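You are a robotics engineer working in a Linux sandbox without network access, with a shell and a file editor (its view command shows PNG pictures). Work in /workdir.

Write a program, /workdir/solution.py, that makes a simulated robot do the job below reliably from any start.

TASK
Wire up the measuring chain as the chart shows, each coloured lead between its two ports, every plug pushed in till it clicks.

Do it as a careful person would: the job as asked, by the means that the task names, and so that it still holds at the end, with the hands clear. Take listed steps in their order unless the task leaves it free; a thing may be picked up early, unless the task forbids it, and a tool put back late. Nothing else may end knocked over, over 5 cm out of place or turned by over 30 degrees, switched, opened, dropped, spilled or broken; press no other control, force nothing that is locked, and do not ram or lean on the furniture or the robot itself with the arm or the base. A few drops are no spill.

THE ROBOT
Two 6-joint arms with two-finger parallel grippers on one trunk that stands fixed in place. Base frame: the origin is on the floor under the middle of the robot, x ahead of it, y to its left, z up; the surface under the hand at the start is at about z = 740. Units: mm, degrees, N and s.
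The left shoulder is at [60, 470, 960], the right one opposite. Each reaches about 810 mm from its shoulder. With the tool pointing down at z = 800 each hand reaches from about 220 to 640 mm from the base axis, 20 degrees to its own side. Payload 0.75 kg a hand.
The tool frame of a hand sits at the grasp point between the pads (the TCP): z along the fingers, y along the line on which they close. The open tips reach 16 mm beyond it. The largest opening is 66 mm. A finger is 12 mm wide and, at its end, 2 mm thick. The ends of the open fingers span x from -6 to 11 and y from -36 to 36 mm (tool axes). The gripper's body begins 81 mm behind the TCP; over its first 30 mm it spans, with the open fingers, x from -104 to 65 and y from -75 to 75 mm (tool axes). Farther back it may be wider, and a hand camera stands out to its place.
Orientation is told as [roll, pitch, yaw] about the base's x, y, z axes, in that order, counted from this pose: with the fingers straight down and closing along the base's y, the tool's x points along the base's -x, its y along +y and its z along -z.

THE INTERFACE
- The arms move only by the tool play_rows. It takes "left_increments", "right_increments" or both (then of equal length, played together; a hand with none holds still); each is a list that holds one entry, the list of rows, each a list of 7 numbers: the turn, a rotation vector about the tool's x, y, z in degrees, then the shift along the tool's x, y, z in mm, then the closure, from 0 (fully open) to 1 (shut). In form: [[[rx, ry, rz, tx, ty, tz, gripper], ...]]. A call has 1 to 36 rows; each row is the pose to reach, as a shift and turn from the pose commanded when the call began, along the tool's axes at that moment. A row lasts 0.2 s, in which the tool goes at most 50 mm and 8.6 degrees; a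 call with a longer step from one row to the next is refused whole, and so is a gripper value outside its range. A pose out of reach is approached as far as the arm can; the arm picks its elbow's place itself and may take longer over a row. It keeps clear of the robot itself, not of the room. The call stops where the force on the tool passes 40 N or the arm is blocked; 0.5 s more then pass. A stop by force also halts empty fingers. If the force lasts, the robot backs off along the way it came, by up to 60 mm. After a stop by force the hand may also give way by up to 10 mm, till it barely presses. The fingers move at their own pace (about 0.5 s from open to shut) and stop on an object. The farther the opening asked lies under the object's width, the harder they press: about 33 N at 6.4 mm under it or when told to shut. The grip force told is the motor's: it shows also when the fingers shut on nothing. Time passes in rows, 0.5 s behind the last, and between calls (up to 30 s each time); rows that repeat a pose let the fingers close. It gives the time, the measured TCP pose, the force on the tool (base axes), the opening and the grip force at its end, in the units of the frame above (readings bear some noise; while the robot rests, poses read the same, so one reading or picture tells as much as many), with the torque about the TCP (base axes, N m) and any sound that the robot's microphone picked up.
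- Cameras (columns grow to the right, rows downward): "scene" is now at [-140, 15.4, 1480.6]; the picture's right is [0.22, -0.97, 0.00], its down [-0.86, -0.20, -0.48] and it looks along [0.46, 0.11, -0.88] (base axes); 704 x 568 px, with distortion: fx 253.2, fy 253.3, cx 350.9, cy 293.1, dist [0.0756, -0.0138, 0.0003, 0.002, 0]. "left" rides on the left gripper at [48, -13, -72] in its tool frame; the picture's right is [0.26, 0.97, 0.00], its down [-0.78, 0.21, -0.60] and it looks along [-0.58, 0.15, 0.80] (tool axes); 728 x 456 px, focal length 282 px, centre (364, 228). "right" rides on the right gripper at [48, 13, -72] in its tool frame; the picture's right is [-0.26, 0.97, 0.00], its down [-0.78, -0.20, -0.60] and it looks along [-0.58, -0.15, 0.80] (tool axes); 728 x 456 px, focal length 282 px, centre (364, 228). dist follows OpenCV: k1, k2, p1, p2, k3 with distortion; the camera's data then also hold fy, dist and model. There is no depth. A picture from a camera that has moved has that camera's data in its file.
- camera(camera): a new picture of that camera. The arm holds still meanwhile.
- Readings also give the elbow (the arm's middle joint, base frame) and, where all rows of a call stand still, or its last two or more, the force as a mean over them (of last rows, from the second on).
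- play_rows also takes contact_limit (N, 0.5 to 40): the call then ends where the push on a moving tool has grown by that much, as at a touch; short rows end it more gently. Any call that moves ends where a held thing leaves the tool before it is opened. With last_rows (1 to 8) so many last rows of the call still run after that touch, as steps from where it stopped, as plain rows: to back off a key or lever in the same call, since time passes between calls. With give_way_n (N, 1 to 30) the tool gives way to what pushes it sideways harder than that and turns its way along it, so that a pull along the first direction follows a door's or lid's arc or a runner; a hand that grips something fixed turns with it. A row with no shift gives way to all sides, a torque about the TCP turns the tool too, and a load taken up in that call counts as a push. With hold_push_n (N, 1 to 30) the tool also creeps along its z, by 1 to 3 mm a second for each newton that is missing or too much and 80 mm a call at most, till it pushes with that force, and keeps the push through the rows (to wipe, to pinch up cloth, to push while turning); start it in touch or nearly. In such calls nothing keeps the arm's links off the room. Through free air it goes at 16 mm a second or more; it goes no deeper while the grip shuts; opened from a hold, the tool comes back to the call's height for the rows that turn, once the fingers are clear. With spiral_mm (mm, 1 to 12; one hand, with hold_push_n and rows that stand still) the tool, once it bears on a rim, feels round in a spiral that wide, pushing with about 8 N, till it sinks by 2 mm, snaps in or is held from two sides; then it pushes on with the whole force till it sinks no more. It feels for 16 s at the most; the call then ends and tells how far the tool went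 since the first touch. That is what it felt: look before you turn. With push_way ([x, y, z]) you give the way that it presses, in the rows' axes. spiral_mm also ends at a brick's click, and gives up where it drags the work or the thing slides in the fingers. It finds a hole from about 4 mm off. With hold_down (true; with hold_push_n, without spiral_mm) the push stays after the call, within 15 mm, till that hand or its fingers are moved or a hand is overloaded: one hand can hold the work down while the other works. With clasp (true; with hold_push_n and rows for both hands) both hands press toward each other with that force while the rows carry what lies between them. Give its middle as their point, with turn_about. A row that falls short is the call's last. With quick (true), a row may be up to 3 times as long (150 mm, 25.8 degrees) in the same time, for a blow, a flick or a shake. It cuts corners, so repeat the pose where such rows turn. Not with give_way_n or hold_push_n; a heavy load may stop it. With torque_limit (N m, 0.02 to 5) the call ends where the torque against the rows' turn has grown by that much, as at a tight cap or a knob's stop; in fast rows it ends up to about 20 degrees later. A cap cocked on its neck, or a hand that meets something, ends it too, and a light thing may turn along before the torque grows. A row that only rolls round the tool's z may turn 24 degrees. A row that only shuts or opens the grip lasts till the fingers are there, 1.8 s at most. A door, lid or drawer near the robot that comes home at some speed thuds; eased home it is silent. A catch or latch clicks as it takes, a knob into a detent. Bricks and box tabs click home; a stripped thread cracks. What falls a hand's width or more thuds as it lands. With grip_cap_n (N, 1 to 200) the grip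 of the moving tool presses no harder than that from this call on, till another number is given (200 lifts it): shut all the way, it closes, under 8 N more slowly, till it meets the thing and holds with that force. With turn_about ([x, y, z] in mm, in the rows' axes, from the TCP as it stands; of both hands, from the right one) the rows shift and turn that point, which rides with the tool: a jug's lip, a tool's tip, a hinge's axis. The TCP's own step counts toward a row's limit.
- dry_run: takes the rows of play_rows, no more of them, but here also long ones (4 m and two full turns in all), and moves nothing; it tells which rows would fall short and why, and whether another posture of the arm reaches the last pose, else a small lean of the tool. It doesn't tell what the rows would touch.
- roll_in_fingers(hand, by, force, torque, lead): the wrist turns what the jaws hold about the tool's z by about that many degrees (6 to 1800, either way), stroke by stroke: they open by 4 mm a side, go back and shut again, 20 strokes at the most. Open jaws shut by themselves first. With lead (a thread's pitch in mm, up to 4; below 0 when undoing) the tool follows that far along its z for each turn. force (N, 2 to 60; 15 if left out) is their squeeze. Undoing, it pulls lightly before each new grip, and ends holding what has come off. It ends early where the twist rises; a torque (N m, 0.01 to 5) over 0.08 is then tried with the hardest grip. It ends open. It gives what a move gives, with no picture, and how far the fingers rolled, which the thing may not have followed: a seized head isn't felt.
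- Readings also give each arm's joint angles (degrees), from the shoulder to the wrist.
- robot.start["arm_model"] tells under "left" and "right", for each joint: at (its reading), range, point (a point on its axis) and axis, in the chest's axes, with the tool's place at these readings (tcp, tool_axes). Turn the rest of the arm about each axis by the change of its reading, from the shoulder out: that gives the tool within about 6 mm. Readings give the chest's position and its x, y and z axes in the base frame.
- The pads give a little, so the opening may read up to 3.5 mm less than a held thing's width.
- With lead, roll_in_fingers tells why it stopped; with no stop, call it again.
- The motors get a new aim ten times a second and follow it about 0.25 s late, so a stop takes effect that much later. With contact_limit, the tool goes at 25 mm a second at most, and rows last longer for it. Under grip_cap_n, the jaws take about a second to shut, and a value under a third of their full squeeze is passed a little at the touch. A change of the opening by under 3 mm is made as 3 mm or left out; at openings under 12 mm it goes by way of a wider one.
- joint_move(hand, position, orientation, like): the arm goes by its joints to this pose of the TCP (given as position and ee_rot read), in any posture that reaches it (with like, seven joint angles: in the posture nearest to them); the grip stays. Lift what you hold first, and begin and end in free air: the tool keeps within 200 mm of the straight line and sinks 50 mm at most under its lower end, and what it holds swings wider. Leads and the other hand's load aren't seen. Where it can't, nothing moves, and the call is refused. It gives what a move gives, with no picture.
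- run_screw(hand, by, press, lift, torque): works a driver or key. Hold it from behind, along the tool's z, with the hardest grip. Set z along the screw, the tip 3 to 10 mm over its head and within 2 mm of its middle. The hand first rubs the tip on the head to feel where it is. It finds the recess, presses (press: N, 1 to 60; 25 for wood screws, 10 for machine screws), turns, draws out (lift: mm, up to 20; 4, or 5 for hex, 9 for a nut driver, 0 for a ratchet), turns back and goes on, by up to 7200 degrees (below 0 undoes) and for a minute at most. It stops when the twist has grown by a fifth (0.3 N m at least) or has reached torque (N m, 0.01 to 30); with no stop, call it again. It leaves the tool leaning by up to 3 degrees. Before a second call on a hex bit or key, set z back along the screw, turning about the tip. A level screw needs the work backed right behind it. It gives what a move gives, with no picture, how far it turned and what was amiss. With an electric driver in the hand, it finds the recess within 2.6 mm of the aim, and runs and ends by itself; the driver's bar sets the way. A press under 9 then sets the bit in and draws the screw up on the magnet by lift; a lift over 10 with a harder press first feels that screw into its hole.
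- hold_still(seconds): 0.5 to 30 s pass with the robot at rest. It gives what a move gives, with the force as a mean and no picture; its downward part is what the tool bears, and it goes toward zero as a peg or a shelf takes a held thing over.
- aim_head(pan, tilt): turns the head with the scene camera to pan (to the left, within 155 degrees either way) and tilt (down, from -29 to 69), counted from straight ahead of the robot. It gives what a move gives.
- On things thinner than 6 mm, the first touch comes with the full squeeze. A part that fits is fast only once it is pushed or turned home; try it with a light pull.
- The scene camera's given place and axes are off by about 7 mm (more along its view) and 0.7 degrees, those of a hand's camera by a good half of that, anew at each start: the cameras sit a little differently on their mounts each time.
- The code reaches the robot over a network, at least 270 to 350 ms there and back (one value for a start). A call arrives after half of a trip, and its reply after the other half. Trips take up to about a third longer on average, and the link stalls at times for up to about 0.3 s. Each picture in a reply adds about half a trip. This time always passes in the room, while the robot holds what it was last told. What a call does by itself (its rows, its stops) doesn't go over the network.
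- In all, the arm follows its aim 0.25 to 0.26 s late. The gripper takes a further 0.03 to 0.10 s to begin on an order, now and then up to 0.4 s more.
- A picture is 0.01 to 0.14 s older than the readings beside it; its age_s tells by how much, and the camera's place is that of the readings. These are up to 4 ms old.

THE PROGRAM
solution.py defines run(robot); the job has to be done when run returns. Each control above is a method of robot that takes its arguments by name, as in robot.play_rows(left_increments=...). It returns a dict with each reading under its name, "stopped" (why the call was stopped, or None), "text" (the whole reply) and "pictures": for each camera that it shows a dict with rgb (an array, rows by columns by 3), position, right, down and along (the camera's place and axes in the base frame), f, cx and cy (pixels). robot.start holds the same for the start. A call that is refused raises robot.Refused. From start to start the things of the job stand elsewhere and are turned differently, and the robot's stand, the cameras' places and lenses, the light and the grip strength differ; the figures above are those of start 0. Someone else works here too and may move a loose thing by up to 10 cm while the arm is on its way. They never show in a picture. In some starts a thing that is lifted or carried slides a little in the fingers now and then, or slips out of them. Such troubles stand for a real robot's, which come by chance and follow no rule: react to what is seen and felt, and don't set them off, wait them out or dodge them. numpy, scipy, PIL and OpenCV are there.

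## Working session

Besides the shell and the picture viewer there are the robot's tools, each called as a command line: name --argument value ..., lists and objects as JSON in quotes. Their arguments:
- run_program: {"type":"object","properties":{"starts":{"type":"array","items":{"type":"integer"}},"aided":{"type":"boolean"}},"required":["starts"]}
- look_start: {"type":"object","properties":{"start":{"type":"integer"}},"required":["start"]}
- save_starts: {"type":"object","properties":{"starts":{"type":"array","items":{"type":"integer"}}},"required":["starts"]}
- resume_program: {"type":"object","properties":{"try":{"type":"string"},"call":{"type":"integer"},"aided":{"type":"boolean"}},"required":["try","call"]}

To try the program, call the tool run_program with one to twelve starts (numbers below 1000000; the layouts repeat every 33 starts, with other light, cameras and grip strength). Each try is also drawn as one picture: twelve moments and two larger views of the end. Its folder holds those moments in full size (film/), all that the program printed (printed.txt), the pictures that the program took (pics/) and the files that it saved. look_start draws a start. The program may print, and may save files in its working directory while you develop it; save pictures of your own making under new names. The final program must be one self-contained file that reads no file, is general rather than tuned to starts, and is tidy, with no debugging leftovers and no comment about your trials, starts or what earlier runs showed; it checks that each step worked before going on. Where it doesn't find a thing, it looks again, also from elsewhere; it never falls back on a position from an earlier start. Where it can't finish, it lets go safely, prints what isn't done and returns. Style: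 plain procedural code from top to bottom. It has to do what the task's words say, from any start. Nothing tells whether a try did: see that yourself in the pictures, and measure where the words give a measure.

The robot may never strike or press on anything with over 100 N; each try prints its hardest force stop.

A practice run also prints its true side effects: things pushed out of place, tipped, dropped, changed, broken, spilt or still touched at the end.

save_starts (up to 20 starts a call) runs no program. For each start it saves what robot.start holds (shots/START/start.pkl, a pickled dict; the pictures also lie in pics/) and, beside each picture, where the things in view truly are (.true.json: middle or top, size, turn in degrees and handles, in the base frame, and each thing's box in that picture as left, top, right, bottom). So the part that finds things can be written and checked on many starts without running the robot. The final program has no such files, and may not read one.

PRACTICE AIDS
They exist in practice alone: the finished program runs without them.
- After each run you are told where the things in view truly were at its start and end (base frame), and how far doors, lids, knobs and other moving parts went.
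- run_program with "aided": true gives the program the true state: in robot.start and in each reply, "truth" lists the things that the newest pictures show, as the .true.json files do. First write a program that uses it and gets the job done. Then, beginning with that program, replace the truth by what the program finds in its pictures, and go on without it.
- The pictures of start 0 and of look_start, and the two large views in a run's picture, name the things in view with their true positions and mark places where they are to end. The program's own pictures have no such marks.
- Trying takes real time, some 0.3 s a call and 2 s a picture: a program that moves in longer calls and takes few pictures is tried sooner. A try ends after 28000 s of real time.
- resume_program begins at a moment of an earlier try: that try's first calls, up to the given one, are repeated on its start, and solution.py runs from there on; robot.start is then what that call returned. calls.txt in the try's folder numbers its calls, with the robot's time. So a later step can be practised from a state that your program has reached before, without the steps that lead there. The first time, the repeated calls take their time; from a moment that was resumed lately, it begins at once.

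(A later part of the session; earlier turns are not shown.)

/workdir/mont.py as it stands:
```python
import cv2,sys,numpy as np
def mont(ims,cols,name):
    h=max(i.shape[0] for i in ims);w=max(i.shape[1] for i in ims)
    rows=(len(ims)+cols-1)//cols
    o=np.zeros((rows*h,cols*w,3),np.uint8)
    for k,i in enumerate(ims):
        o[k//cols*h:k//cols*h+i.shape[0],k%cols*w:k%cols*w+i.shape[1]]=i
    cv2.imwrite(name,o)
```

View /workdir/v/a.png

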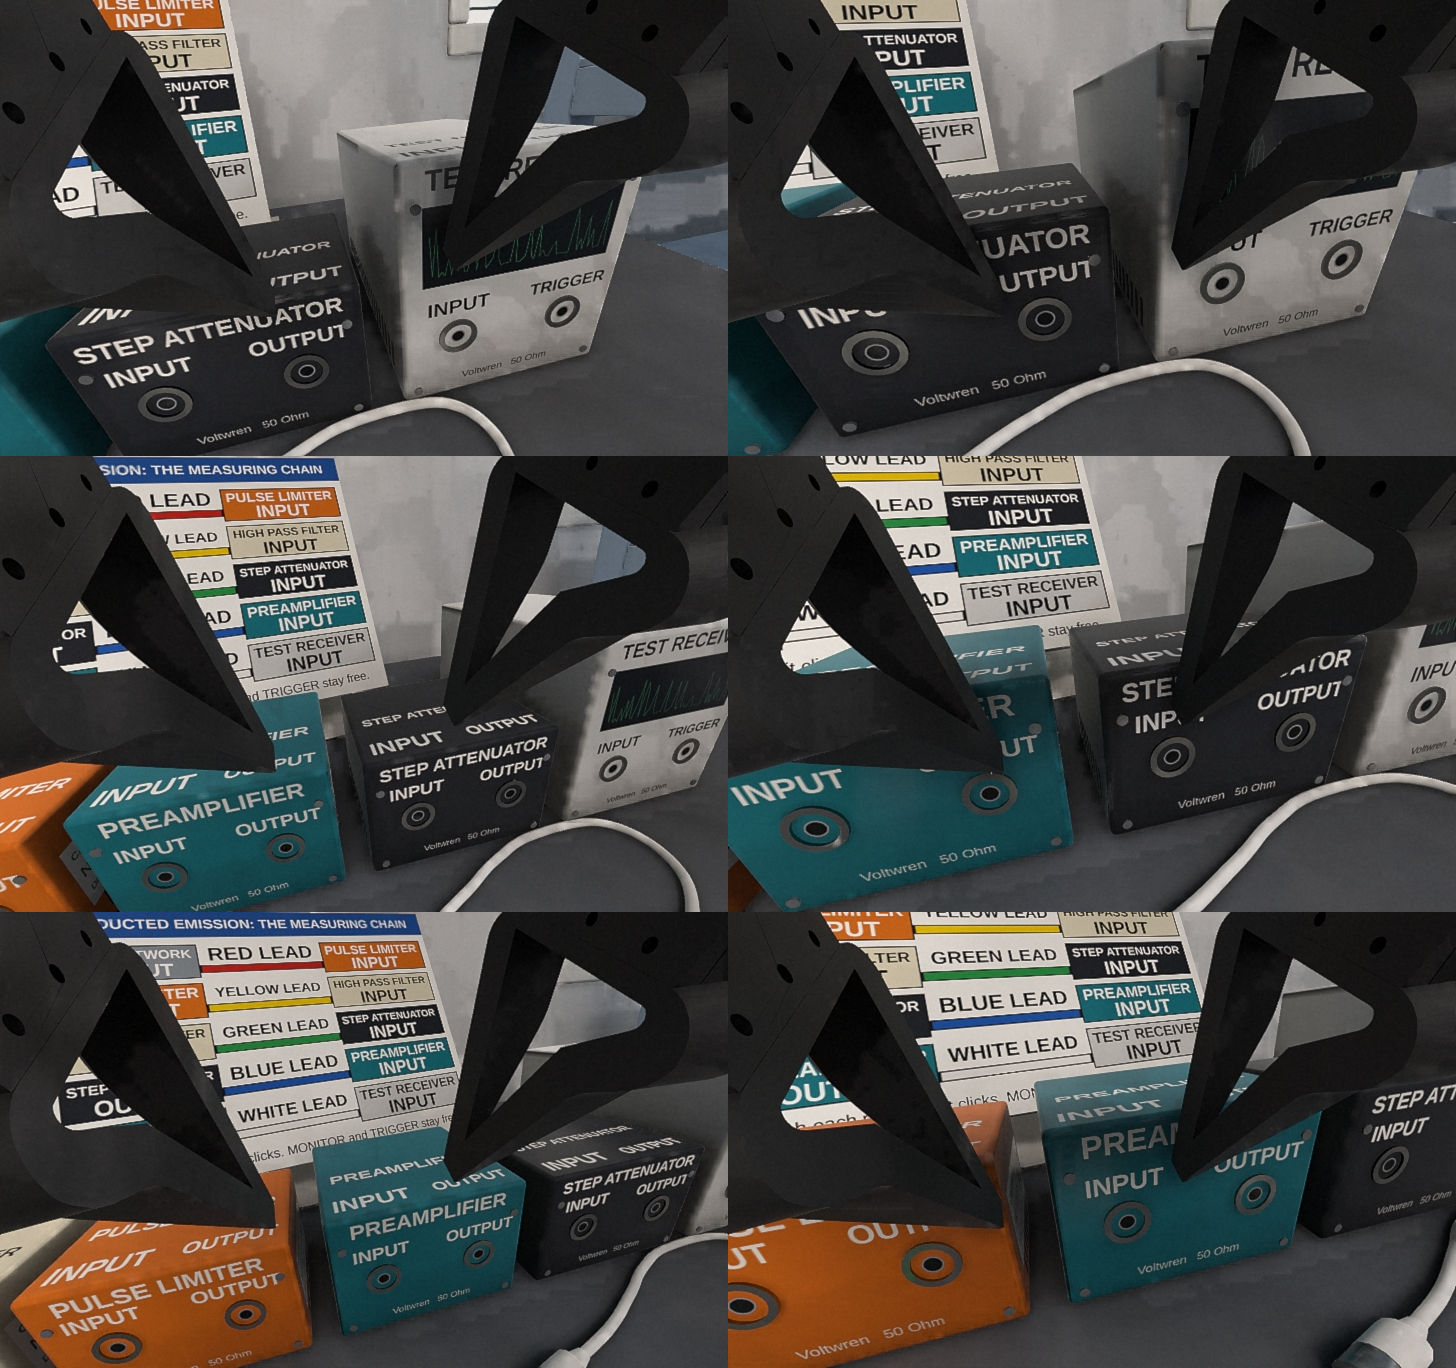

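View /workdir/v/b.png

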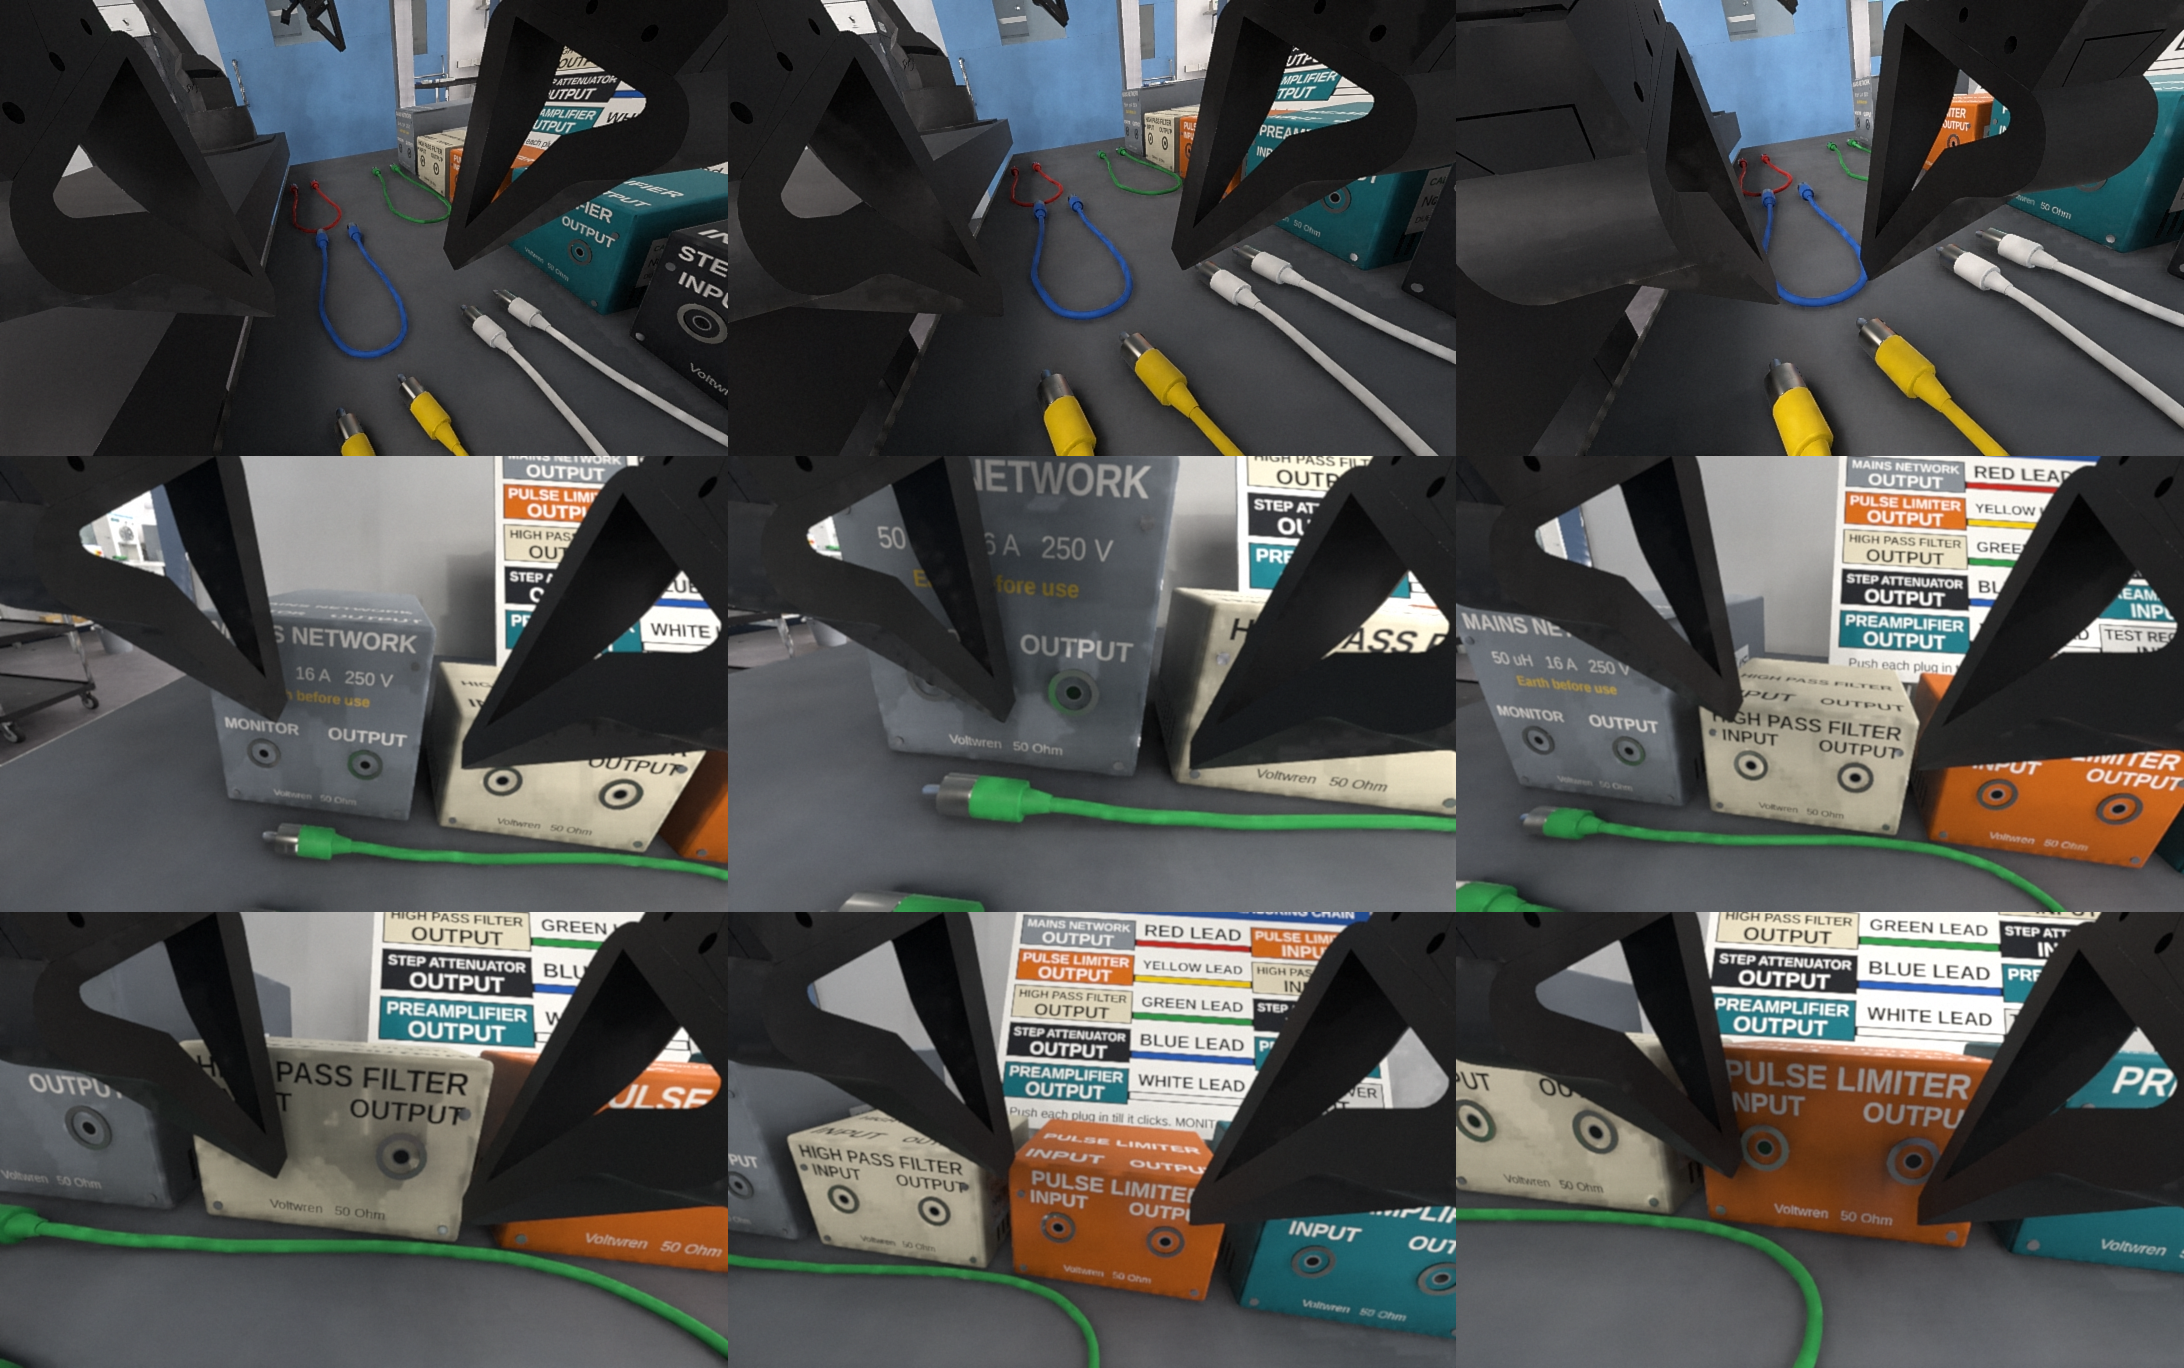

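```bash
cd /workdir; cat > dev.py <<'E'
import numpy as np, os, time, pickle
from scipy.spatial.transform import Rotation as Rot
R0=np.diag([-1.,1,-1])
def rpy(r,p,y): return Rot.from_euler('xyz',[r,p,y],degrees=True).as_matrix()@R0
class Dev:
    def __init__(s,robot):
        s.robot=robot; s.last=robot.start; s.log=[]
        s.cmd={h:s.meas(h) for h in('left','right')}; s.g={'left':0,'right':0}; s.quiet=False
    def meas(s,h): return np.array(s.last[h+'_position']),rpy(*s.last[h+'_ee_rot'])
    def rows(s,h,poses,g=None,**kw):
        if g is not None: s.g[h]=g
        p0,Ra=s.cmd[h]
        rows=[[*Rot.from_matrix(Ra.T@R).as_rotvec(degrees=True),*(Ra.T@(np.array(p)-p0)),s.g[h]] for p,R in poses]
        r=s.robot.play_rows(**{h+'_increments':[[[float(x) for x in q] for q in rows]]},**kw)
        s.last=r; p,R=poses[-1]; s.cmd[h]=(np.array(p,float),R)
        if r['stopped']: s.cmd[h]=s.meas(h)
        if not s.quiet: print('cmd',h,np.round(p,1),Rot.from_matrix(R@R0).as_euler('xyz',degrees=True).round(1),'got',r[h+'_position'],r[h+'_ee_rot'],r[h+'_force'],r[h+'_width'],r['stopped'] or '',r['time'],[(k,v) for k,v in r.items() if 'sound' in k or 'hear' in k])
        return r
    def move(s,h,p,R=None,g=None,v=30,w=7,hold=2,**kw):
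        p0,Ra=s.cmd[h]; p=np.array(p,float)
        if R is None: R=Ra
        rv=Rot.from_matrix(Ra.T@R).as_rotvec(degrees=True)
        n=int(max(1,np.ceil(np.linalg.norm(p-p0)/v),np.ceil(np.linalg.norm(rv)/w)))
        ts=[min(k,n)/n for k in range(1,n+1+hold)]
        return s.rows(h,[(p0+(p-p0)*t,Ra@Rot.from_rotvec(rv*t,degrees=True).as_matrix()) for t in ts],g,**kw)
    def cam(s,c,tag=''):
        r=s.robot.camera(camera=c)
        s.log.append(dict(cam=c,tag=tag,pic=r['pictures'][c],truth=r.get('truth'),read={k:v for k,v in s.last.items() if k not in('pictures','truth')},cmd=dict(s.cmd))); return r
    def save(s): pickle.dump(s.log,open('log.pkl','wb'))
E
cat > solution.py <<'E'
import sys; sys.path.insert(0,'/workdir')
from dev import *
def run(robot):
    d=Dev(robot); d.quiet=True
    rng=np.random.default_rng(1)
    d.move('left',[300,420,1000],rpy(0,-30,0)); d.move('right',[300,-420,1000],rpy(0,-30,0))
    d.last=robot.aim_head(pan=0,tilt=55); d.cam('scene')
    for h,sg in(('right',-1),('left',1)):
        for g in (0,.25,.5,.75,1,0):
            d.move(h,[300,sg*420,1000],rpy(0,-60,0),g=g,hold=4); d.cam(h,'grip')
        for y in (330,260,190,120,50,-20):
            for k in range(4):
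                x=rng.uniform(290,345) if k<2 else rng.uniform(345,365)+sg*y*0.1
                z=rng.uniform(800,900) if k<2 else rng.uniform(790,830)
                r=d.move(h,[x,sg*y,z],rpy(rng.uniform(-12,12),-rng.uniform(15,40),rng.uniform(-25,25)),hold=3); d.cam(h,'row')
                if r['stopped']: print(r['stopped'])
        d.move(h,[300,sg*420,1000],rpy(0,-30,0))
    d.save()
E
```

```text
(no output)
```

run_program --starts '[0,19,32]' --aided true

```text
start 0: the program ran to its end; ended at 196 s after 126 calls; force stops 0; side effects: none; picture: runs/005_start0/film.png
truly, at the start (base frame, mm): red coaxial lead middle [231.0, 223.0, 743.0]; red coaxial plug middle [236.0, 349.0, 747.0], turned 98.0 degrees; yellow coaxial lead middle [303.0, -257.0, 743.0]; yellow coaxial plug middle [247.0, -156.0, 747.0], turned 48.0 degrees; yellow coaxial plug middle [290.0, -144.0, 747.0], turned -174.0 degrees; green coaxial lead middle [397.0, 210.0, 743.0]; green coaxial plug middle [374.0, 365.0, 747.0], turned 169.0 degrees; green coaxial plug middle [418.0, 367.0, 747.0], turned 83.0 degrees; blue coaxial lead middle [267.0, -16.0, 743.0]; blue coaxial plug middle [240.0, 95.0, 747.0], turned 129.0 degrees; blue coaxial plug middle [284.0, 97.0, 747.0], turned 152.0 degrees; white coaxial lead middle [399.0, -216.0, 743.0]; white coaxial plug middle [354.0, -99.0, 747.0], turned 160.0 degrees; white coaxial plug middle [390.0, -90.0, 747.0], turned 35.0 degrees; wiring chart middle [685.0, 26.0, 898.0], turned -84.0 degrees
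truly, at the end (base frame, mm): red coaxial lead middle [231.0, 223.0, 743.0]; red coaxial plug middle [236.0, 349.0, 747.0], turned 98.0 degrees; yellow coaxial lead middle [303.0, -257.0, 743.0]; yellow coaxial plug middle [247.0, -156.0, 747.0], turned 48.0 degrees; yellow coaxial plug middle [290.0, -144.0, 747.0], turned -174.0 degrees; green coaxial lead middle [397.0, 210.0, 743.0]; green coaxial plug middle [374.0, 365.0, 747.0], turned 169.0 degrees; green coaxial plug middle [418.0, 367.0, 747.0], turned 83.0 degrees; blue coaxial lead middle [267.0, -16.0, 743.0]; blue coaxial plug middle [240.0, 95.0, 747.0], turned 129.0 degrees; blue coaxial plug middle [284.0, 97.0, 747.0], turned 152.0 degrees; white coaxial lead middle [399.0, -216.0, 743.0]; white coaxial plug middle [354.0, -99.0, 747.0], turned 160.0 degrees; white coaxial plug middle [390.0, -90.0, 747.0], turned 35.0 degrees

start 19: the program ran to its end; ended at 185 s after 126 calls; force stops 0; side effects: none; picture: runs/005_start19/film.png
truly, at the start (base frame, mm): red coaxial lead middle [444.0, 281.0, 743.0]; red coaxial plug middle [437.0, 408.0, 747.0], turned 16.0 degrees; red coaxial plug middle [481.0, 403.0, 747.0], turned 143.0 degrees; yellow coaxial lead middle [355.0, -344.0, 743.0]; yellow coaxial plug middle [352.0, -227.0, 747.0], turned 44.0 degrees; yellow coaxial plug middle [395.0, -240.0, 747.0], turned 159.0 degrees; green coaxial lead middle [561.0, 190.0, 790.0]; green coaxial plug middle [460.0, 283.0, 748.0], turned 32.0 degrees; green coaxial plug middle [497.0, 307.0, 747.0], turned 39.0 degrees; blue coaxial lead middle [456.0, -132.0, 743.0]; blue coaxial plug middle [439.0, -19.0, 747.0], turned 55.0 degrees; blue coaxial plug middle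 [484.0, -21.0, 747.0], turned 163.0 degrees; white coaxial lead middle [467.0, -285.0, 744.0]; white coaxial plug middle [471.0, -156.0, 748.0], turned -93.0 degrees; white coaxial plug middle [508.0, -168.0, 747.0], turned 150.0 degrees
truly, at the end (base frame, mm): red coaxial lead middle [444.0, 281.0, 743.0]; red coaxial plug middle [437.0, 408.0, 747.0], turned 16.0 degrees; red coaxial plug middle [481.0, 403.0, 747.0], turned 143.0 degrees; yellow coaxial lead middle [355.0, -344.0, 743.0]; yellow coaxial plug middle [352.0, -227.0, 747.0], turned 44.0 degrees; yellow coaxial plug middle [395.0, -240.0, 747.0], turned 159.0 degrees; green coaxial lead middle [561.0, 190.0, 790.0]; green coaxial plug middle [460.0, 283.0, 748.0], turned 32.0 degrees; green coaxial plug middle [497.0, 307.0, 747.0], turned 39.0 degrees; blue coaxial lead middle [456.0, -132.0, 743.0]; blue coaxial plug middle [439.0, -19.0, 747.0], turned 55.0 degrees; blue coaxial plug middle [484.0, -21.0, 747.0], turned 163.0 degrees; white coaxial lead middle [467.0, -285.0, 744.0]; white coaxial plug middle [471.0, -156.0, 748.0], turned -93.0 degrees; white coaxial plug middle [508.0, -168.0, 747.0], turned 150.0 degrees

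start 32: the program ran to its end; ended at 179 s after 126 calls; force stops 0; side effects: none; picture: runs/005_start32/film.png
truly, at the start (base frame, mm): red coaxial lead middle [265.0, 319.0, 743.0]; red coaxial plug middle [225.0, 439.0, 747.0], turned 38.0 degrees; red coaxial plug middle [269.0, 445.0, 747.0], turned 76.0 degrees; yellow coaxial lead middle [257.0, -241.0, 743.0]; yellow coaxial plug middle [223.0, -131.0, 747.0], turned 38.0 degrees; yellow coaxial plug middle [267.0, -127.0, 747.0], turned 166.0 degrees; green coaxial lead middle [334.0, 122.0, 743.0]; green coaxial plug middle [365.0, 277.0, 747.0], turned 144.0 degrees; green coaxial plug middle [407.0, 262.0, 747.0], turned 19.0 degrees; blue coaxial lead middle [225.0, -25.0, 743.0]; blue coaxial plug middle [215.0, 89.0, 747.0], turned 121.0 degrees; blue coaxial plug middle [259.0, 84.0, 747.0], turned 142.0 degrees; white coaxial lead middle [367.0, -132.0, 743.0]; white coaxial plug middle [362.0, -6.0, 747.0], turned 153.0 degrees; white coaxial plug middle [405.0, -11.0, 747.0], turned 21.0 degrees; wiring chart middle [689.0, -37.0, 898.0], turned -86.0 degrees
truly, at the end (base frame, mm): red coaxial lead middle [265.0, 319.0, 743.0]; red coaxial plug middle [225.0, 439.0, 747.0], turned 38.0 degrees; red coaxial plug middle [269.0, 445.0, 747.0], turned 76.0 degrees; yellow coaxial lead middle [257.0, -241.0, 743.0]; yellow coaxial plug middle [223.0, -131.0, 747.0], turned 38.0 degrees; yellow coaxial plug middle [267.0, -127.0, 747.0], turned 166.0 degrees; green coaxial lead middle [334.0, 122.0, 743.0]; green coaxial plug middle [365.0, 277.0, 747.0], turned 144.0 degrees; green coaxial plug middle [407.0, 262.0, 747.0], turned 19.0 degrees; blue coaxial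 lead middle [225.0, -25.0, 743.0]; blue coaxial plug middle [215.0, 89.0, 747.0], turned 121.0 degrees; blue coaxial plug middle [259.0, 84.0, 747.0], turned 142.0 degrees; white coaxial lead middle [367.0, -132.0, 743.0]; white coaxial plug middle [362.0, -6.0, 747.0], turned 153.0 degrees; white coaxial plug middle [405.0, -11.0, 747.0], turned 21.0 degrees
```

```bash
cd /workdir; python3 -c "
from mont import *
import pickle
L=pickle.load(open('runs/005_start19/log.pkl','rb'))
G=[e for e in L if e['tag']=='grip']
print([e['read'][e['cam']+'_width'] for e in G])
Rw=[e for e in L if e['tag']=='row' and e['cam']=='left']
ims=[e['pic']['rgb'][::-1,::-1,::-1].copy() for e in [G[3],G[9],Rw[6],Rw[13]]]
mont(ims,2,'v/a.png')
"
```

```text
[66.0, 49.9, 33.1, 17.0, 0.0, 66.0, 66.0, 49.9, 33.1, 16.1, 0.0, 65.8]
```

View /workdir/v/a.png

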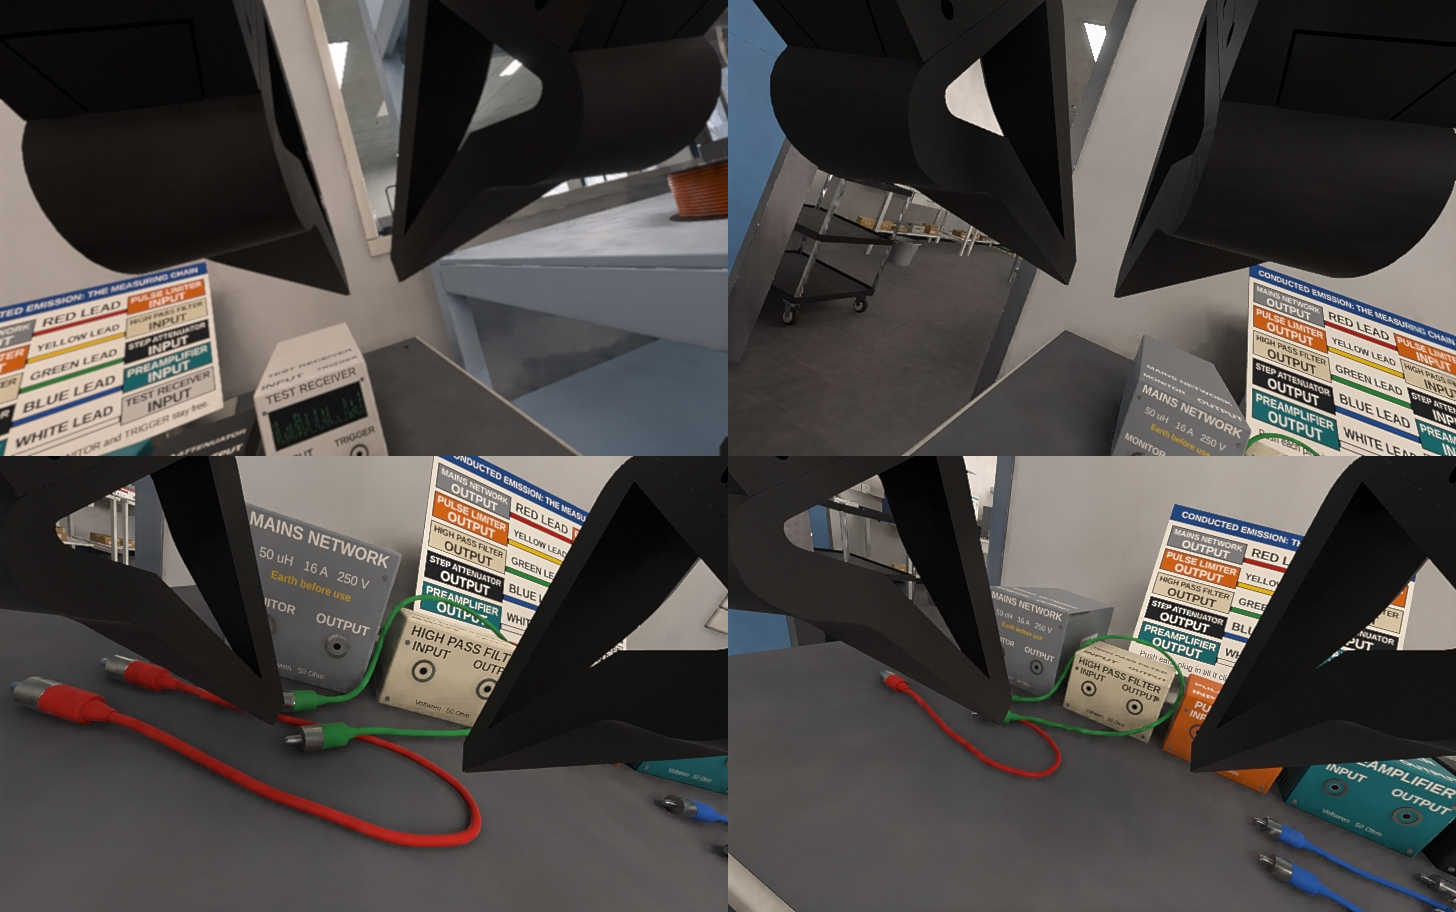

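```bash
cd /workdir; cat > sfm.py <<'E'
import cv2,pickle,sys,numpy as np
from scipy.spatial.transform import Rotation as Rot
import scipy.sparse as sp, scipy.sparse.linalg as spl
def camR(p): 
    M=np.array([p['right'],p['down'],p['along']]).T
    u,_,v=np.linalg.svd(M); return u@v
def run(folder):
    L=[e for e in pickle.load(open(folder+'/log.pkl','rb')) if e['tag']=='row']
    masks={}
    for h in('left','right'):
        st=np.array([cv2.cvtColor(e['pic']['rgb'],cv2.COLOR_RGB2GRAY) for e in L if e['cam']==h])
        m=(np.percentile(st,90,axis=0)<np.percentile(st,50)*1.0)&(st.std(0)<14)
        m=cv2.morphologyEx(m.astype(np.uint8),cv2.MORPH_OPEN,np.ones((3,3))); m[:130]=0
        masks[h]=(1-cv2.dilate(m,np.ones((17,17))))*255
    cv2.imwrite('v/m.png',np.hstack(list(masks.values())))
    sift=cv2.SIFT_create(2500,contrastThreshold=0.02,enable_precise_upscale=True)
    F=[]
    for e in L:
        k,d=sift.detectAndCompute(cv2.cvtColor(e['pic']['rgb'],cv2.COLOR_RGB2GRAY),masks[e['cam']])
        d=np.sqrt(d/d.sum(1,keepdims=True)).astype(np.float32)
        F.append((np.array([q.pt for q in k]),d))
    P=np.array([e['pic']['position'] for e in L]); Rs=np.array([camR(e['pic']) for e in L])
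    f=282.4;c=np.array([364,228.])-0.5
    K=np.array([[f,0,c[0]],[0,f,c[1]],[0,0,1]])
    par={}
    def find(a):
        while par.setdefault(a,a)!=a: par[a]=par[par[a]]; a=par[a]
        return a
    for i in range(len(L)):
        for j in range(i+1,len(L)):
            if np.linalg.norm(P[i]-P[j])>200: continue
            S=F[i][1]@F[j][1].T
            ri=np.c_[(F[i][0]-c)/f,np.ones(len(F[i][0]))]@Rs[i].T; ri/=np.linalg.norm(ri,axis=1)[:,None]
            rj=np.c_[(F[j][0]-c)/f,np.ones(len(F[j][0]))]@Rs[j].T; rj/=np.linalg.norm(rj,axis=1)[:,None]
            b=S.argmax(1); s=np.sort(S,1)[:,-2:]; dd=np.sqrt(np.maximum(2-2*s,0))
            ok=np.where((dd[:,1]<0.75*dd[:,0])&(S.argmax(0)[b]==np.arange(len(b))))[0]
            if len(ok)<20: continue
            E,inl=cv2.findEssentialMat(F[i][0][ok],F[j][0][b[ok]],K,cv2.RANSAC,0.999,0.8)
            if inl is None or inl.sum()<18: continue
            for a in ok[inl.ravel()>0]: par[find((i,a))]=find((j,b[a]))
    T={}
    for a in list(par): T.setdefault(find(a),[]).append(a)
    T=[t for t in T.values() if len(t)>=3 and len({a[0] for a in t})==len(t)]
    def tri(t,P,Rs):
        A=np.zeros((3,3));b=np.zeros(3)
        for i,a in t:
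            r=Rs[i]@np.r_[(F[i][0][a]-c)/f,1]; r/=np.linalg.norm(r); M=np.eye(3)-np.outer(r,r); A+=M;b+=M@P[i]
        return np.linalg.solve(A,b)
    P0,Rs0=P.copy(),Rs.copy()
    for rnd,(gate,sc) in enumerate([(40,5),(12,2),(3,.7),(1.5,.4)]):
        X=[];ci=[];pi=[];uv=[]
        for t in T:
            x=tri(t,P,Rs)
            q=np.array([Rs[i].T@(x-P[i]) for i,a in t]); o=np.array([F[i][0][a] for i,a in t])
            if q[:,2].min()<50 or x[0]>900 or abs(x[1])>600 or x[2]<700: continue
            if np.median(np.linalg.norm(q[:,:2]/q[:,2:]*f+c-o,axis=1))>gate: continue
            for (i,a),oo in zip(t,o): ci.append(i);pi.append(len(X));uv.append(oo)
            X.append(x)
        X=np.array(X);ci=np.array(ci);pi=np.array(pi);uv=np.array(uv);n=len(L)
        for it in range(12):
            q=np.einsum('nji,nj->ni',Rs[ci],X[pi]-P[ci]); r=q[:,:2]/q[:,2:]*f+c-uv
            w=1/np.sqrt(1+(r**2).sum(1)/sc**2)/0.4
            Jq=np.zeros((len(q),2,3));Jq[:,0,0]=Jq[:,1,1]=f/q[:,2];Jq[:,:,2]=-f*q[:,:2]/q[:,2:]**2
            Jx=np.einsum('nab,ncb->nac',Jq,Rs[ci]); v=X[pi]-P[ci]
            Jr=np.cross(Jx,v[:,None,:])
            J=np.concatenate([-Jx,Jr,Jx],2)*w[:,None,None]
            cols=np.c_[ci[:,None]*6+np.arange(6),n*6+pi[:,None]*3+np.arange(3)]
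            A=sp.csr_matrix((J.ravel(),(np.repeat(np.arange(2*len(q)),9),np.repeat(cols,2,0).ravel())),shape=(2*len(q),n*6+3*len(X)))
            wp=np.r_[np.tile([1/6]*3+[1/.06]*3,n),np.full(3*len(X),1e-2)]
            e=np.r_[np.c_[P-P0,Rot.from_matrix(Rs@Rs0.transpose(0,2,1)).as_rotvec()].ravel(),np.zeros(3*len(X))]
            dx=spl.spsolve((A.T@A+sp.diags(wp**2)).tocsc(),-A.T@(r*w[:,None]).ravel()-wp**2*e)
            dc=dx[:6*n].reshape(n,6);P=P+dc[:,:3];Rs=Rot.from_rotvec(dc[:,3:]).as_matrix()@Rs;X=X+dx[6*n:].reshape(-1,3)
        print(rnd,len(X),len(q),np.median(np.linalg.norm(r,axis=1)))
    cnt=np.bincount(ci,minlength=n)
    pickle.dump(dict(P=P,Rs=Rs,X=X,cnt=cnt,masks=masks,nobs=np.bincount(pi)),open(folder+'/sfm.pkl','wb'))
    for i in range(0,n,3): print(L[i]['cam'],cnt[i],P0[i].round(),(P[i]-P0[i]).round(1),Rot.from_matrix(Rs[i]@Rs0[i].T).as_rotvec(degrees=True).round(1))
if __name__=='__main__':
    for s in sys.argv[1:]: run(s)
E
time python3 sfm.py runs/005_start0 runs/005_start19 runs/005_start32
```

```text
0 2518 14923 0.2332914862819621
1 2504 14752 0.21994222107462658
2 2467 14467 0.20295341391005603
3 2443 14319 0.18511354420537454
right 72 [ 240. -296.  920.] [5.8 1.3 3.3] [-1.7  0.4  1.6]
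right 60 [ 254. -299.  848.] [ 2.5 -0.3  0.4] [-1.9  1.1  2.3]
right 236 [ 251. -257.  833.] [2.4 1.8 2. ] [-0.8  0.1  2.6]
right 198 [ 250. -201.  910.] [ 3.4 -3.4  1.2] [-2.2  1.4  2.3]
right 351 [ 228. -137.  839.] [1.4 0.  3.2] [-1.1  0.1  2.1]
right 331 [ 255. -146.  846.] [ 1.8 -0.2  1.4] [-1.1 -0.   2.1]
right 118 [293. -21. 855.] [1.7 0.4 2. ] [-1.8  0.6  1.5]
right 237 [236.  57. 879.] [1.  2.5 6.6] [-1.  -0.4  0.5]
left 207 [247. 315. 929.] [1.4 2.7 0.8] [ 5.  -0.1 -6.1]
left 151 [317. 302. 846.] [-1.5 -1.2 -0.3] [ 4.6  0.3 -6.6]
left 462 [309. 280. 839.] [-2.4 -2.7 -3. ] [ 3.5 -1.2 -6.9]
left 149 [254. 140. 889.] [-2.   0.1 -1.4] [ 4.2 -0.5 -6.1]
left 475 [254. 155. 867.] [-1.8  0.  -3.2] [ 4.  -2.2 -6.1]
left 317 [296. 126. 861.] [-2.2  1.6 -4.2] [ 4.4 -1.  -6.3]
left 751 [275.  39. 861.] [-3.4 -1.6 -3. ] [ 4.5 -1.9 -5.3]
left 209 [264.  -1. 884.] [-2.5  1.8 -6.6] [ 4.1 -2.2 -5.5]
0 2207 13977 0.2139034457176738
1 2179 13669 0.203739786093914
2 2138 13411 0.1894597088924893
3 2107 13246 0.17442088186027957
right 46 [ 242. -296.  920.] [-6.4  0.6 -4.3] [ 0.1 -0.7 -3.5]
right 46 [ 255. -299.  849.] [-3.5  1.4 -1.8] [-0.1 -0.5 -3.5]
right 337 [ 252. -257.  833.] [ 0.7  0.8 -0.6] [ 0.3 -1.9 -3.5]
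right 356 [ 252. -203.  910.] [-5.5  0.8 -3.1] [-0.   0.5 -2.9]
right 660 [ 228. -138.  838.] [ 2.3 -1.7 -1.4] [-0.1 -1.1 -3.6]
right 632 [ 258. -146.  846.] [ 1.7 -1.4 -0.4] [ 0.2 -1.3 -3.6]
right 159 [292. -23. 855.] [ 0.1 -5.5  0.2] [-0.1  0.3 -2.9]
right 245 [236.  57. 877.] [ 2.6 -7.3 -1.8] [-0.1 -0.1 -3. ]
left 62 [245. 315. 928.] [-1.8 -2.4 -1.3] [-4.3  0.7  5.7]
left 73 [314. 301. 845.] [-0.3 -3.   1.6] [-3.7 -0.5  7.5]
left 272 [306. 278. 839.] [2.9 0.1 4.5] [-3.1  1.   7.5]
left 57 [251. 138. 890.] [ 0.8 -0.6  0.1] [-2.6  1.   6.7]
left 354 [253. 155. 868.] [3.3 2.6 2. ] [-3.1  2.2  6.7]
left 188 [292. 125. 861.] [ 1.7 -0.1  3.8] [-3.2  1.5  6.6]
left 326 [271.  37. 863.] [0.8 5.9 1.1] [-3.1  2.2  5.9]
left 120 [262.  -2. 886.] [1.6 2.6 3.7] [-2.7  2.8  5.7]
0 2474 14364 0.2177951756114375
1 2399 13894 0.20423580135898084
2 2351 13613 0.18996958782824808
3 2336 13527 0.17526206360298205
right 82 [ 242. -296.  918.] [ 4.1 -1.   2.2] [ 1.6 -2.5 -1.9]
right 83 [ 254. -300.  849.] [ 2.7 -2.1 -0.9] [ 0.1 -1.  -2.4]
right 300 [ 252. -256.  833.] [ 0.2  1.3 -1.5] [ 1.8 -0.2 -1.6]
right 291 [ 250. -202.  911.] [ 0.3 -0.1 -1.2] [-0.2 -0.4 -2.7]
right 407 [ 228. -138.  837.] [-1.5  3.7 -1.7] [ 1.6 -0.1 -2. ]
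right 416 [ 257. -146.  846.] [-1.5  3.2 -1.6] [ 1.3  0.5 -1.8]
right 119 [293. -21. 857.] [ 2.4  2.8 -3.7] [-0.2 -2.1 -3.3]
right 248 [237.  58. 877.] [ 2.   5.1 -0.2] [ 2.3 -3.2 -2.9]
left 89 [249. 314. 929.] [-0.7  1.4 -0.2] [-1.6  0.7  0.9]
left 109 [316. 302. 844.] [-0.3 -0.5 -2. ] [-1.5  0.8  1.2]
left 328 [308. 278. 839.] [ 0.1  1.9 -2.1] [-1.1  0.9  1.1]
left 69 [254. 138. 889.] [-1.9 -3.   2.1] [-1.7  0.8  0.8]
left 564 [255. 154. 869.] [-1.  -0.1  0.8] [-1.3  1.1  0.9]
left 268 [296. 125. 860.] [ 0.4 -2.7  1.8] [-1.4  0.9  0.9]
left 551 [274.  36. 862.] [-2.1 -4.5  2.9] [-1.6  1.2  0.8]
left 255 [262.  -2. 884.] [-0.3 -3.7  5.2] [-1.4  1.2  0.8]
real	6m3.409s
user	6m44.112s
sys	0m11.383s
```

```bash
cd /workdir; cat > fitarm.py <<'E'
import pickle,sys,numpy as np
from scipy.spatial.transform import Rotation as Rot
from scipy.optimize import least_squares
from sfm import camR
J=[0,1,3,4,5,6]
def twists(am,q):
    R=np.eye(3);t=np.array([0,0,960.]);out=[]
    for j in J:
        a=R@np.array(am['axis'][j]);a/=np.linalg.norm(a);p=R@np.array(am['point'][j])+t;out.append((a,p))
        Q=Rot.from_rotvec(a*np.radians(q[j]-am['at'][j])).as_matrix();R=Q@R;t=Q@(t-p)+p
    return out,R@np.array(am['tcp'])+t
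np.set_printoptions(suppress=True,linewidth=170,precision=2)
for folder,s in (('runs/005_start0',0),('runs/005_start19',19),('runs/005_start32',32)):
    L=[e for e in pickle.load(open(folder+'/log.pkl','rb')) if e['tag']=='row'];S=pickle.load(open(folder+'/sfm.pkl','rb'))
    am=pickle.load(open(f'shots/{s}/start.pkl','rb'))['arm_model']
    D=[];prev={}
    for i,e in enumerate(L):
        h=e['cam'];q=np.array(e['read'][h+'_joint angles']);tw,tcp=twists(am[h],q)
        dq=np.sign(q-prev.get(h,q))[J];prev[h]=q
        if S['cnt'][i]<100: continue
        pts=[tw[1][1],tw[2][1],tw[4][1],tcp]
        cm=[((pts[0]+pts[1])/2,.8,1),((pts[1]+pts[2])/2,.9,2),(pts[2]*.55+pts[3]*.45,.9,5)]
        tau=np.array([sum(a@np.cross(c-p,[0,0,-9.8*m])/1000 for c,m,k in cm if k>=j) for j,(a,p) in enumerate(tw)])
        D.append((h=='left',tw,tau,dq,e['pic']['position'],camR(e['pic']),S['P'][i],S['Rs'][i]))
    for mode in(0,1,2,3):
        def res(x,show=False):
            o=[];G=Rot.from_rotvec(x[3:6],degrees=True).as_matrix()
            for l,tw,tau,dq,p,R,P,Rs in D:
                y=x[7+30*l:37+30*l];d=y[:6]+(mode&1)*y[12:18]*tau+(mode>>1)*y[18:24]*dq
                p=p+R@y[6:9];R=R@Rot.from_rotvec(y[9:12],degrees=True).as_matrix()
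                for (a,c),dj in list(zip(tw,d))[::-1]:
                    Q=Rot.from_rotvec(a*np.radians(dj)).as_matrix();p=Q@(p-c)+c;R=Q@R
                c0=np.array([400,0,800]);P=G@(P-c0)*(1+x[6]/100)+c0+x[:3];Rs=G@Rs
                o.append(np.r_[P-p,Rot.from_matrix(Rs@R.T).as_rotvec(degrees=True)])
            o=np.array(o)
            if show: return o
            return np.r_[(o/[.7,.7,.7,.2,.2,.2]).ravel(),x/np.r_[[30]*3,[3]*4,np.tile(np.r_[1,1,1,2,2,5,[3]*3,[.4]*3,[1]*18],2)]]
        x=least_squares(res,np.zeros(67),max_nfev=6).x
        print(s,'mode',mode,'rms',res(x,1).std(0),'gauge',x[:7])
        if mode in(0,3):
            for l in(0,1): y=x[7+30*l:37+30*l];print('    off',y[:6],'cam',y[6:12],*(['\n      sag',y[12:18],'back',y[18:24]] if mode else []))
    np.save(folder+'/gauge.npy',x[:7])
E
time python3 fitarm.py
```

```text
0 mode 0 rms [0.47 0.29 0.34 0.06 0.05 0.04] gauge [-3.09  0.78  6.79 -0.55 -1.46 -0.35 -0.27]
    off [ 0.77  0.11 -0.19 -2.61  1.4   0.45] cam [ 3.49  4.59 -4.97  0.7  -0.37 -0.34]
    off [ 1.67  0.31  0.01 -4.45  0.88 -2.4 ] cam [ 1.09  0.3  -1.96 -0.19  0.16  0.11]
0 mode 1 rms [0.42 0.3  0.32 0.07 0.06 0.04] gauge [-2.84  1.11  6.02 -0.53 -1.44 -0.32 -0.27]
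0 mode 2 rms [0.45 0.3  0.32 0.06 0.05 0.03] gauge [-2.84  0.69  6.82 -0.54 -1.51 -0.36 -0.28]
0 mode 3 rms [0.4  0.3  0.3  0.06 0.06 0.04] gauge [-2.72  1.01  6.22 -0.51 -1.49 -0.33 -0.26]
    off [ 0.76  0.31 -0.06 -2.52  1.48  0.38] cam [ 3.4   4.37 -4.57  0.61 -0.27 -0.26] 
      sag [ 0.   -0.01 -0.08  0.02  0.25 -0.  ] back [-0.01 -0.01  0.    0.01  0.01 -0.01]
    off [ 1.65  0.42  0.02 -4.45  0.89 -2.39] cam [ 1.22  0.24 -1.86 -0.22  0.16  0.1 ] 
      sag [ 0.   -0.   -0.02 -0.08 -0.   -0.  ] back [ 0.01 -0.03 -0.01 -0.01 -0.02  0.  ]
19 mode 0 rms [0.44 0.33 0.25 0.04 0.06 0.06] gauge [ 2.9   0.11 -4.46 -0.17  1.64  0.72  2.62]
    off [-0.65 -0.39  0.69  1.59  1.34  0.45] cam [-0.67  1.19  0.91  0.25  0.19  0.17]
    off [-1.38 -0.59  0.81  5.23 -0.43  2.7 ] cam [ 2.19  2.49  0.68 -0.11  0.06 -0.03]
19 mode 1 rms [0.37 0.3  0.25 0.04 0.06 0.05] gauge [ 3.13 -0.14 -3.96 -0.17  1.54  0.67  2.51]
19 mode 2 rms [0.43 0.33 0.24 0.04 0.06 0.05] gauge [ 2.75  0.18 -4.52 -0.18  1.67  0.72  2.62]
19 mode 3 rms [0.36 0.29 0.25 0.04 0.06 0.04] gauge [ 2.99  0.08 -4.24 -0.19  1.58  0.68  2.5 ]
    off [-0.67 -0.42  0.54  1.39  1.3   0.57] cam [-0.26  1.07  0.77  0.27  0.16  0.13] 
      sag [ 0.    0.    0.07  0.36 -0.38  0.  ] back [ 0.    0.01  0.   -0.01 -0.01  0.  ]
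    off [-1.42 -0.43  0.25  5.13 -0.5   2.7 ] cam [ 2.1   2.29  0.55 -0.1   0.06 -0.02] 
      sag [-0.   -0.03  0.19  0.06 -0.14 -0.  ] back [-0.01  0.03  0.01 -0.   -0.01  0.01]
32 mode 0 rms [0.29 0.19 0.16 0.02 0.03 0.03] gauge [-1.21  4.7   7.19  0.56 -0.51  0.22 -1.73]
    off [ 0.64 -0.1  -0.66 -2.5   0.09  4.94] cam [-0.27 -1.74  1.18 -0.06 -0.4  -0.25]
    off [-0.22 -0.51 -0.11  0.71 -0.23  0.46] cam [ 0.6   2.32 -3.71  0.33  0.25  0.16]
32 mode 1 rms [0.23 0.18 0.17 0.03 0.04 0.03] gauge [-1.32  4.8   6.62  0.56 -0.47  0.24 -1.65]
32 mode 2 rms [0.28 0.2  0.16 0.02 0.03 0.03] gauge [-1.26  4.7   7.08  0.55 -0.51  0.23 -1.72]
32 mode 3 rms [0.22 0.18 0.17 0.03 0.03 0.03] gauge [-1.37  4.75  6.63  0.56 -0.48  0.24 -1.64]
    off [ 0.68 -0.09 -0.37 -2.48  0.18  4.93] cam [-0.35 -1.88  1.35 -0.06 -0.33 -0.2 ] 
      sag [ 0.    0.   -0.1   0.07  0.16 -0.  ] back [ 0.   -0.   -0.   -0.02 -0.   -0.02]
    off [-0.2  -0.52  0.12  0.8  -0.21  0.46] cam [ 0.72  2.12 -3.58  0.29  0.23  0.15] 
      sag [-0.    0.   -0.07 -0.1   0.11 -0.  ] back [ 0.01 -0.   -0.   -0.02  0.    0.  ]
real	0m22.128s
user	0m28.039s
sys	0m0.323s
```

```bash
cd /workdir; cat > geo.py <<'E'
import pickle,cv2,numpy as np
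from scipy.spatial.transform import Rotation as Rot
from mont import mont
def load(folder):
    L=[e for e in pickle.load(open(folder+'/log.pkl','rb')) if e['tag']=='row'];S=pickle.load(open(folder+'/sfm.pkl','rb'));x=np.load(folder+'/gauge.npy')
    G=Rot.from_rotvec(x[3:6],degrees=True).as_matrix();c0=np.array([400,0,800])
    T=lambda P:(P-c0)@G.T*(1+x[6]/100)+c0+x[:3]
    S['P']=T(S['P']);S['X']=T(S['X']);S['Rs']=G@S['Rs']
    return L,S
if __name__=='__main__':
    ims=[]
    for s in(0,19,32):
        L,S=load(f'runs/005_start{s}');X=S['X'][S['nobs']>=5]
        im=np.zeros((330,1700,3),np.uint8)
        X=X[(X[:,2]<830)]
        x0=np.median(X[:,0])
        for p in X: cv2.circle(im,(int(800-p[1]*2),int(200-(p[0]-x0)*2)),1,(255,int((p[2]-740)*2.8),0) if p[2]>752 else (0,0,255),-1)
        ims.append(im);print(x0)
    mont(ims,1,'v/a.png')
E
python3 geo.py
```

```text
441.23447785100467
540.3881018787883
448.44240372212073
```

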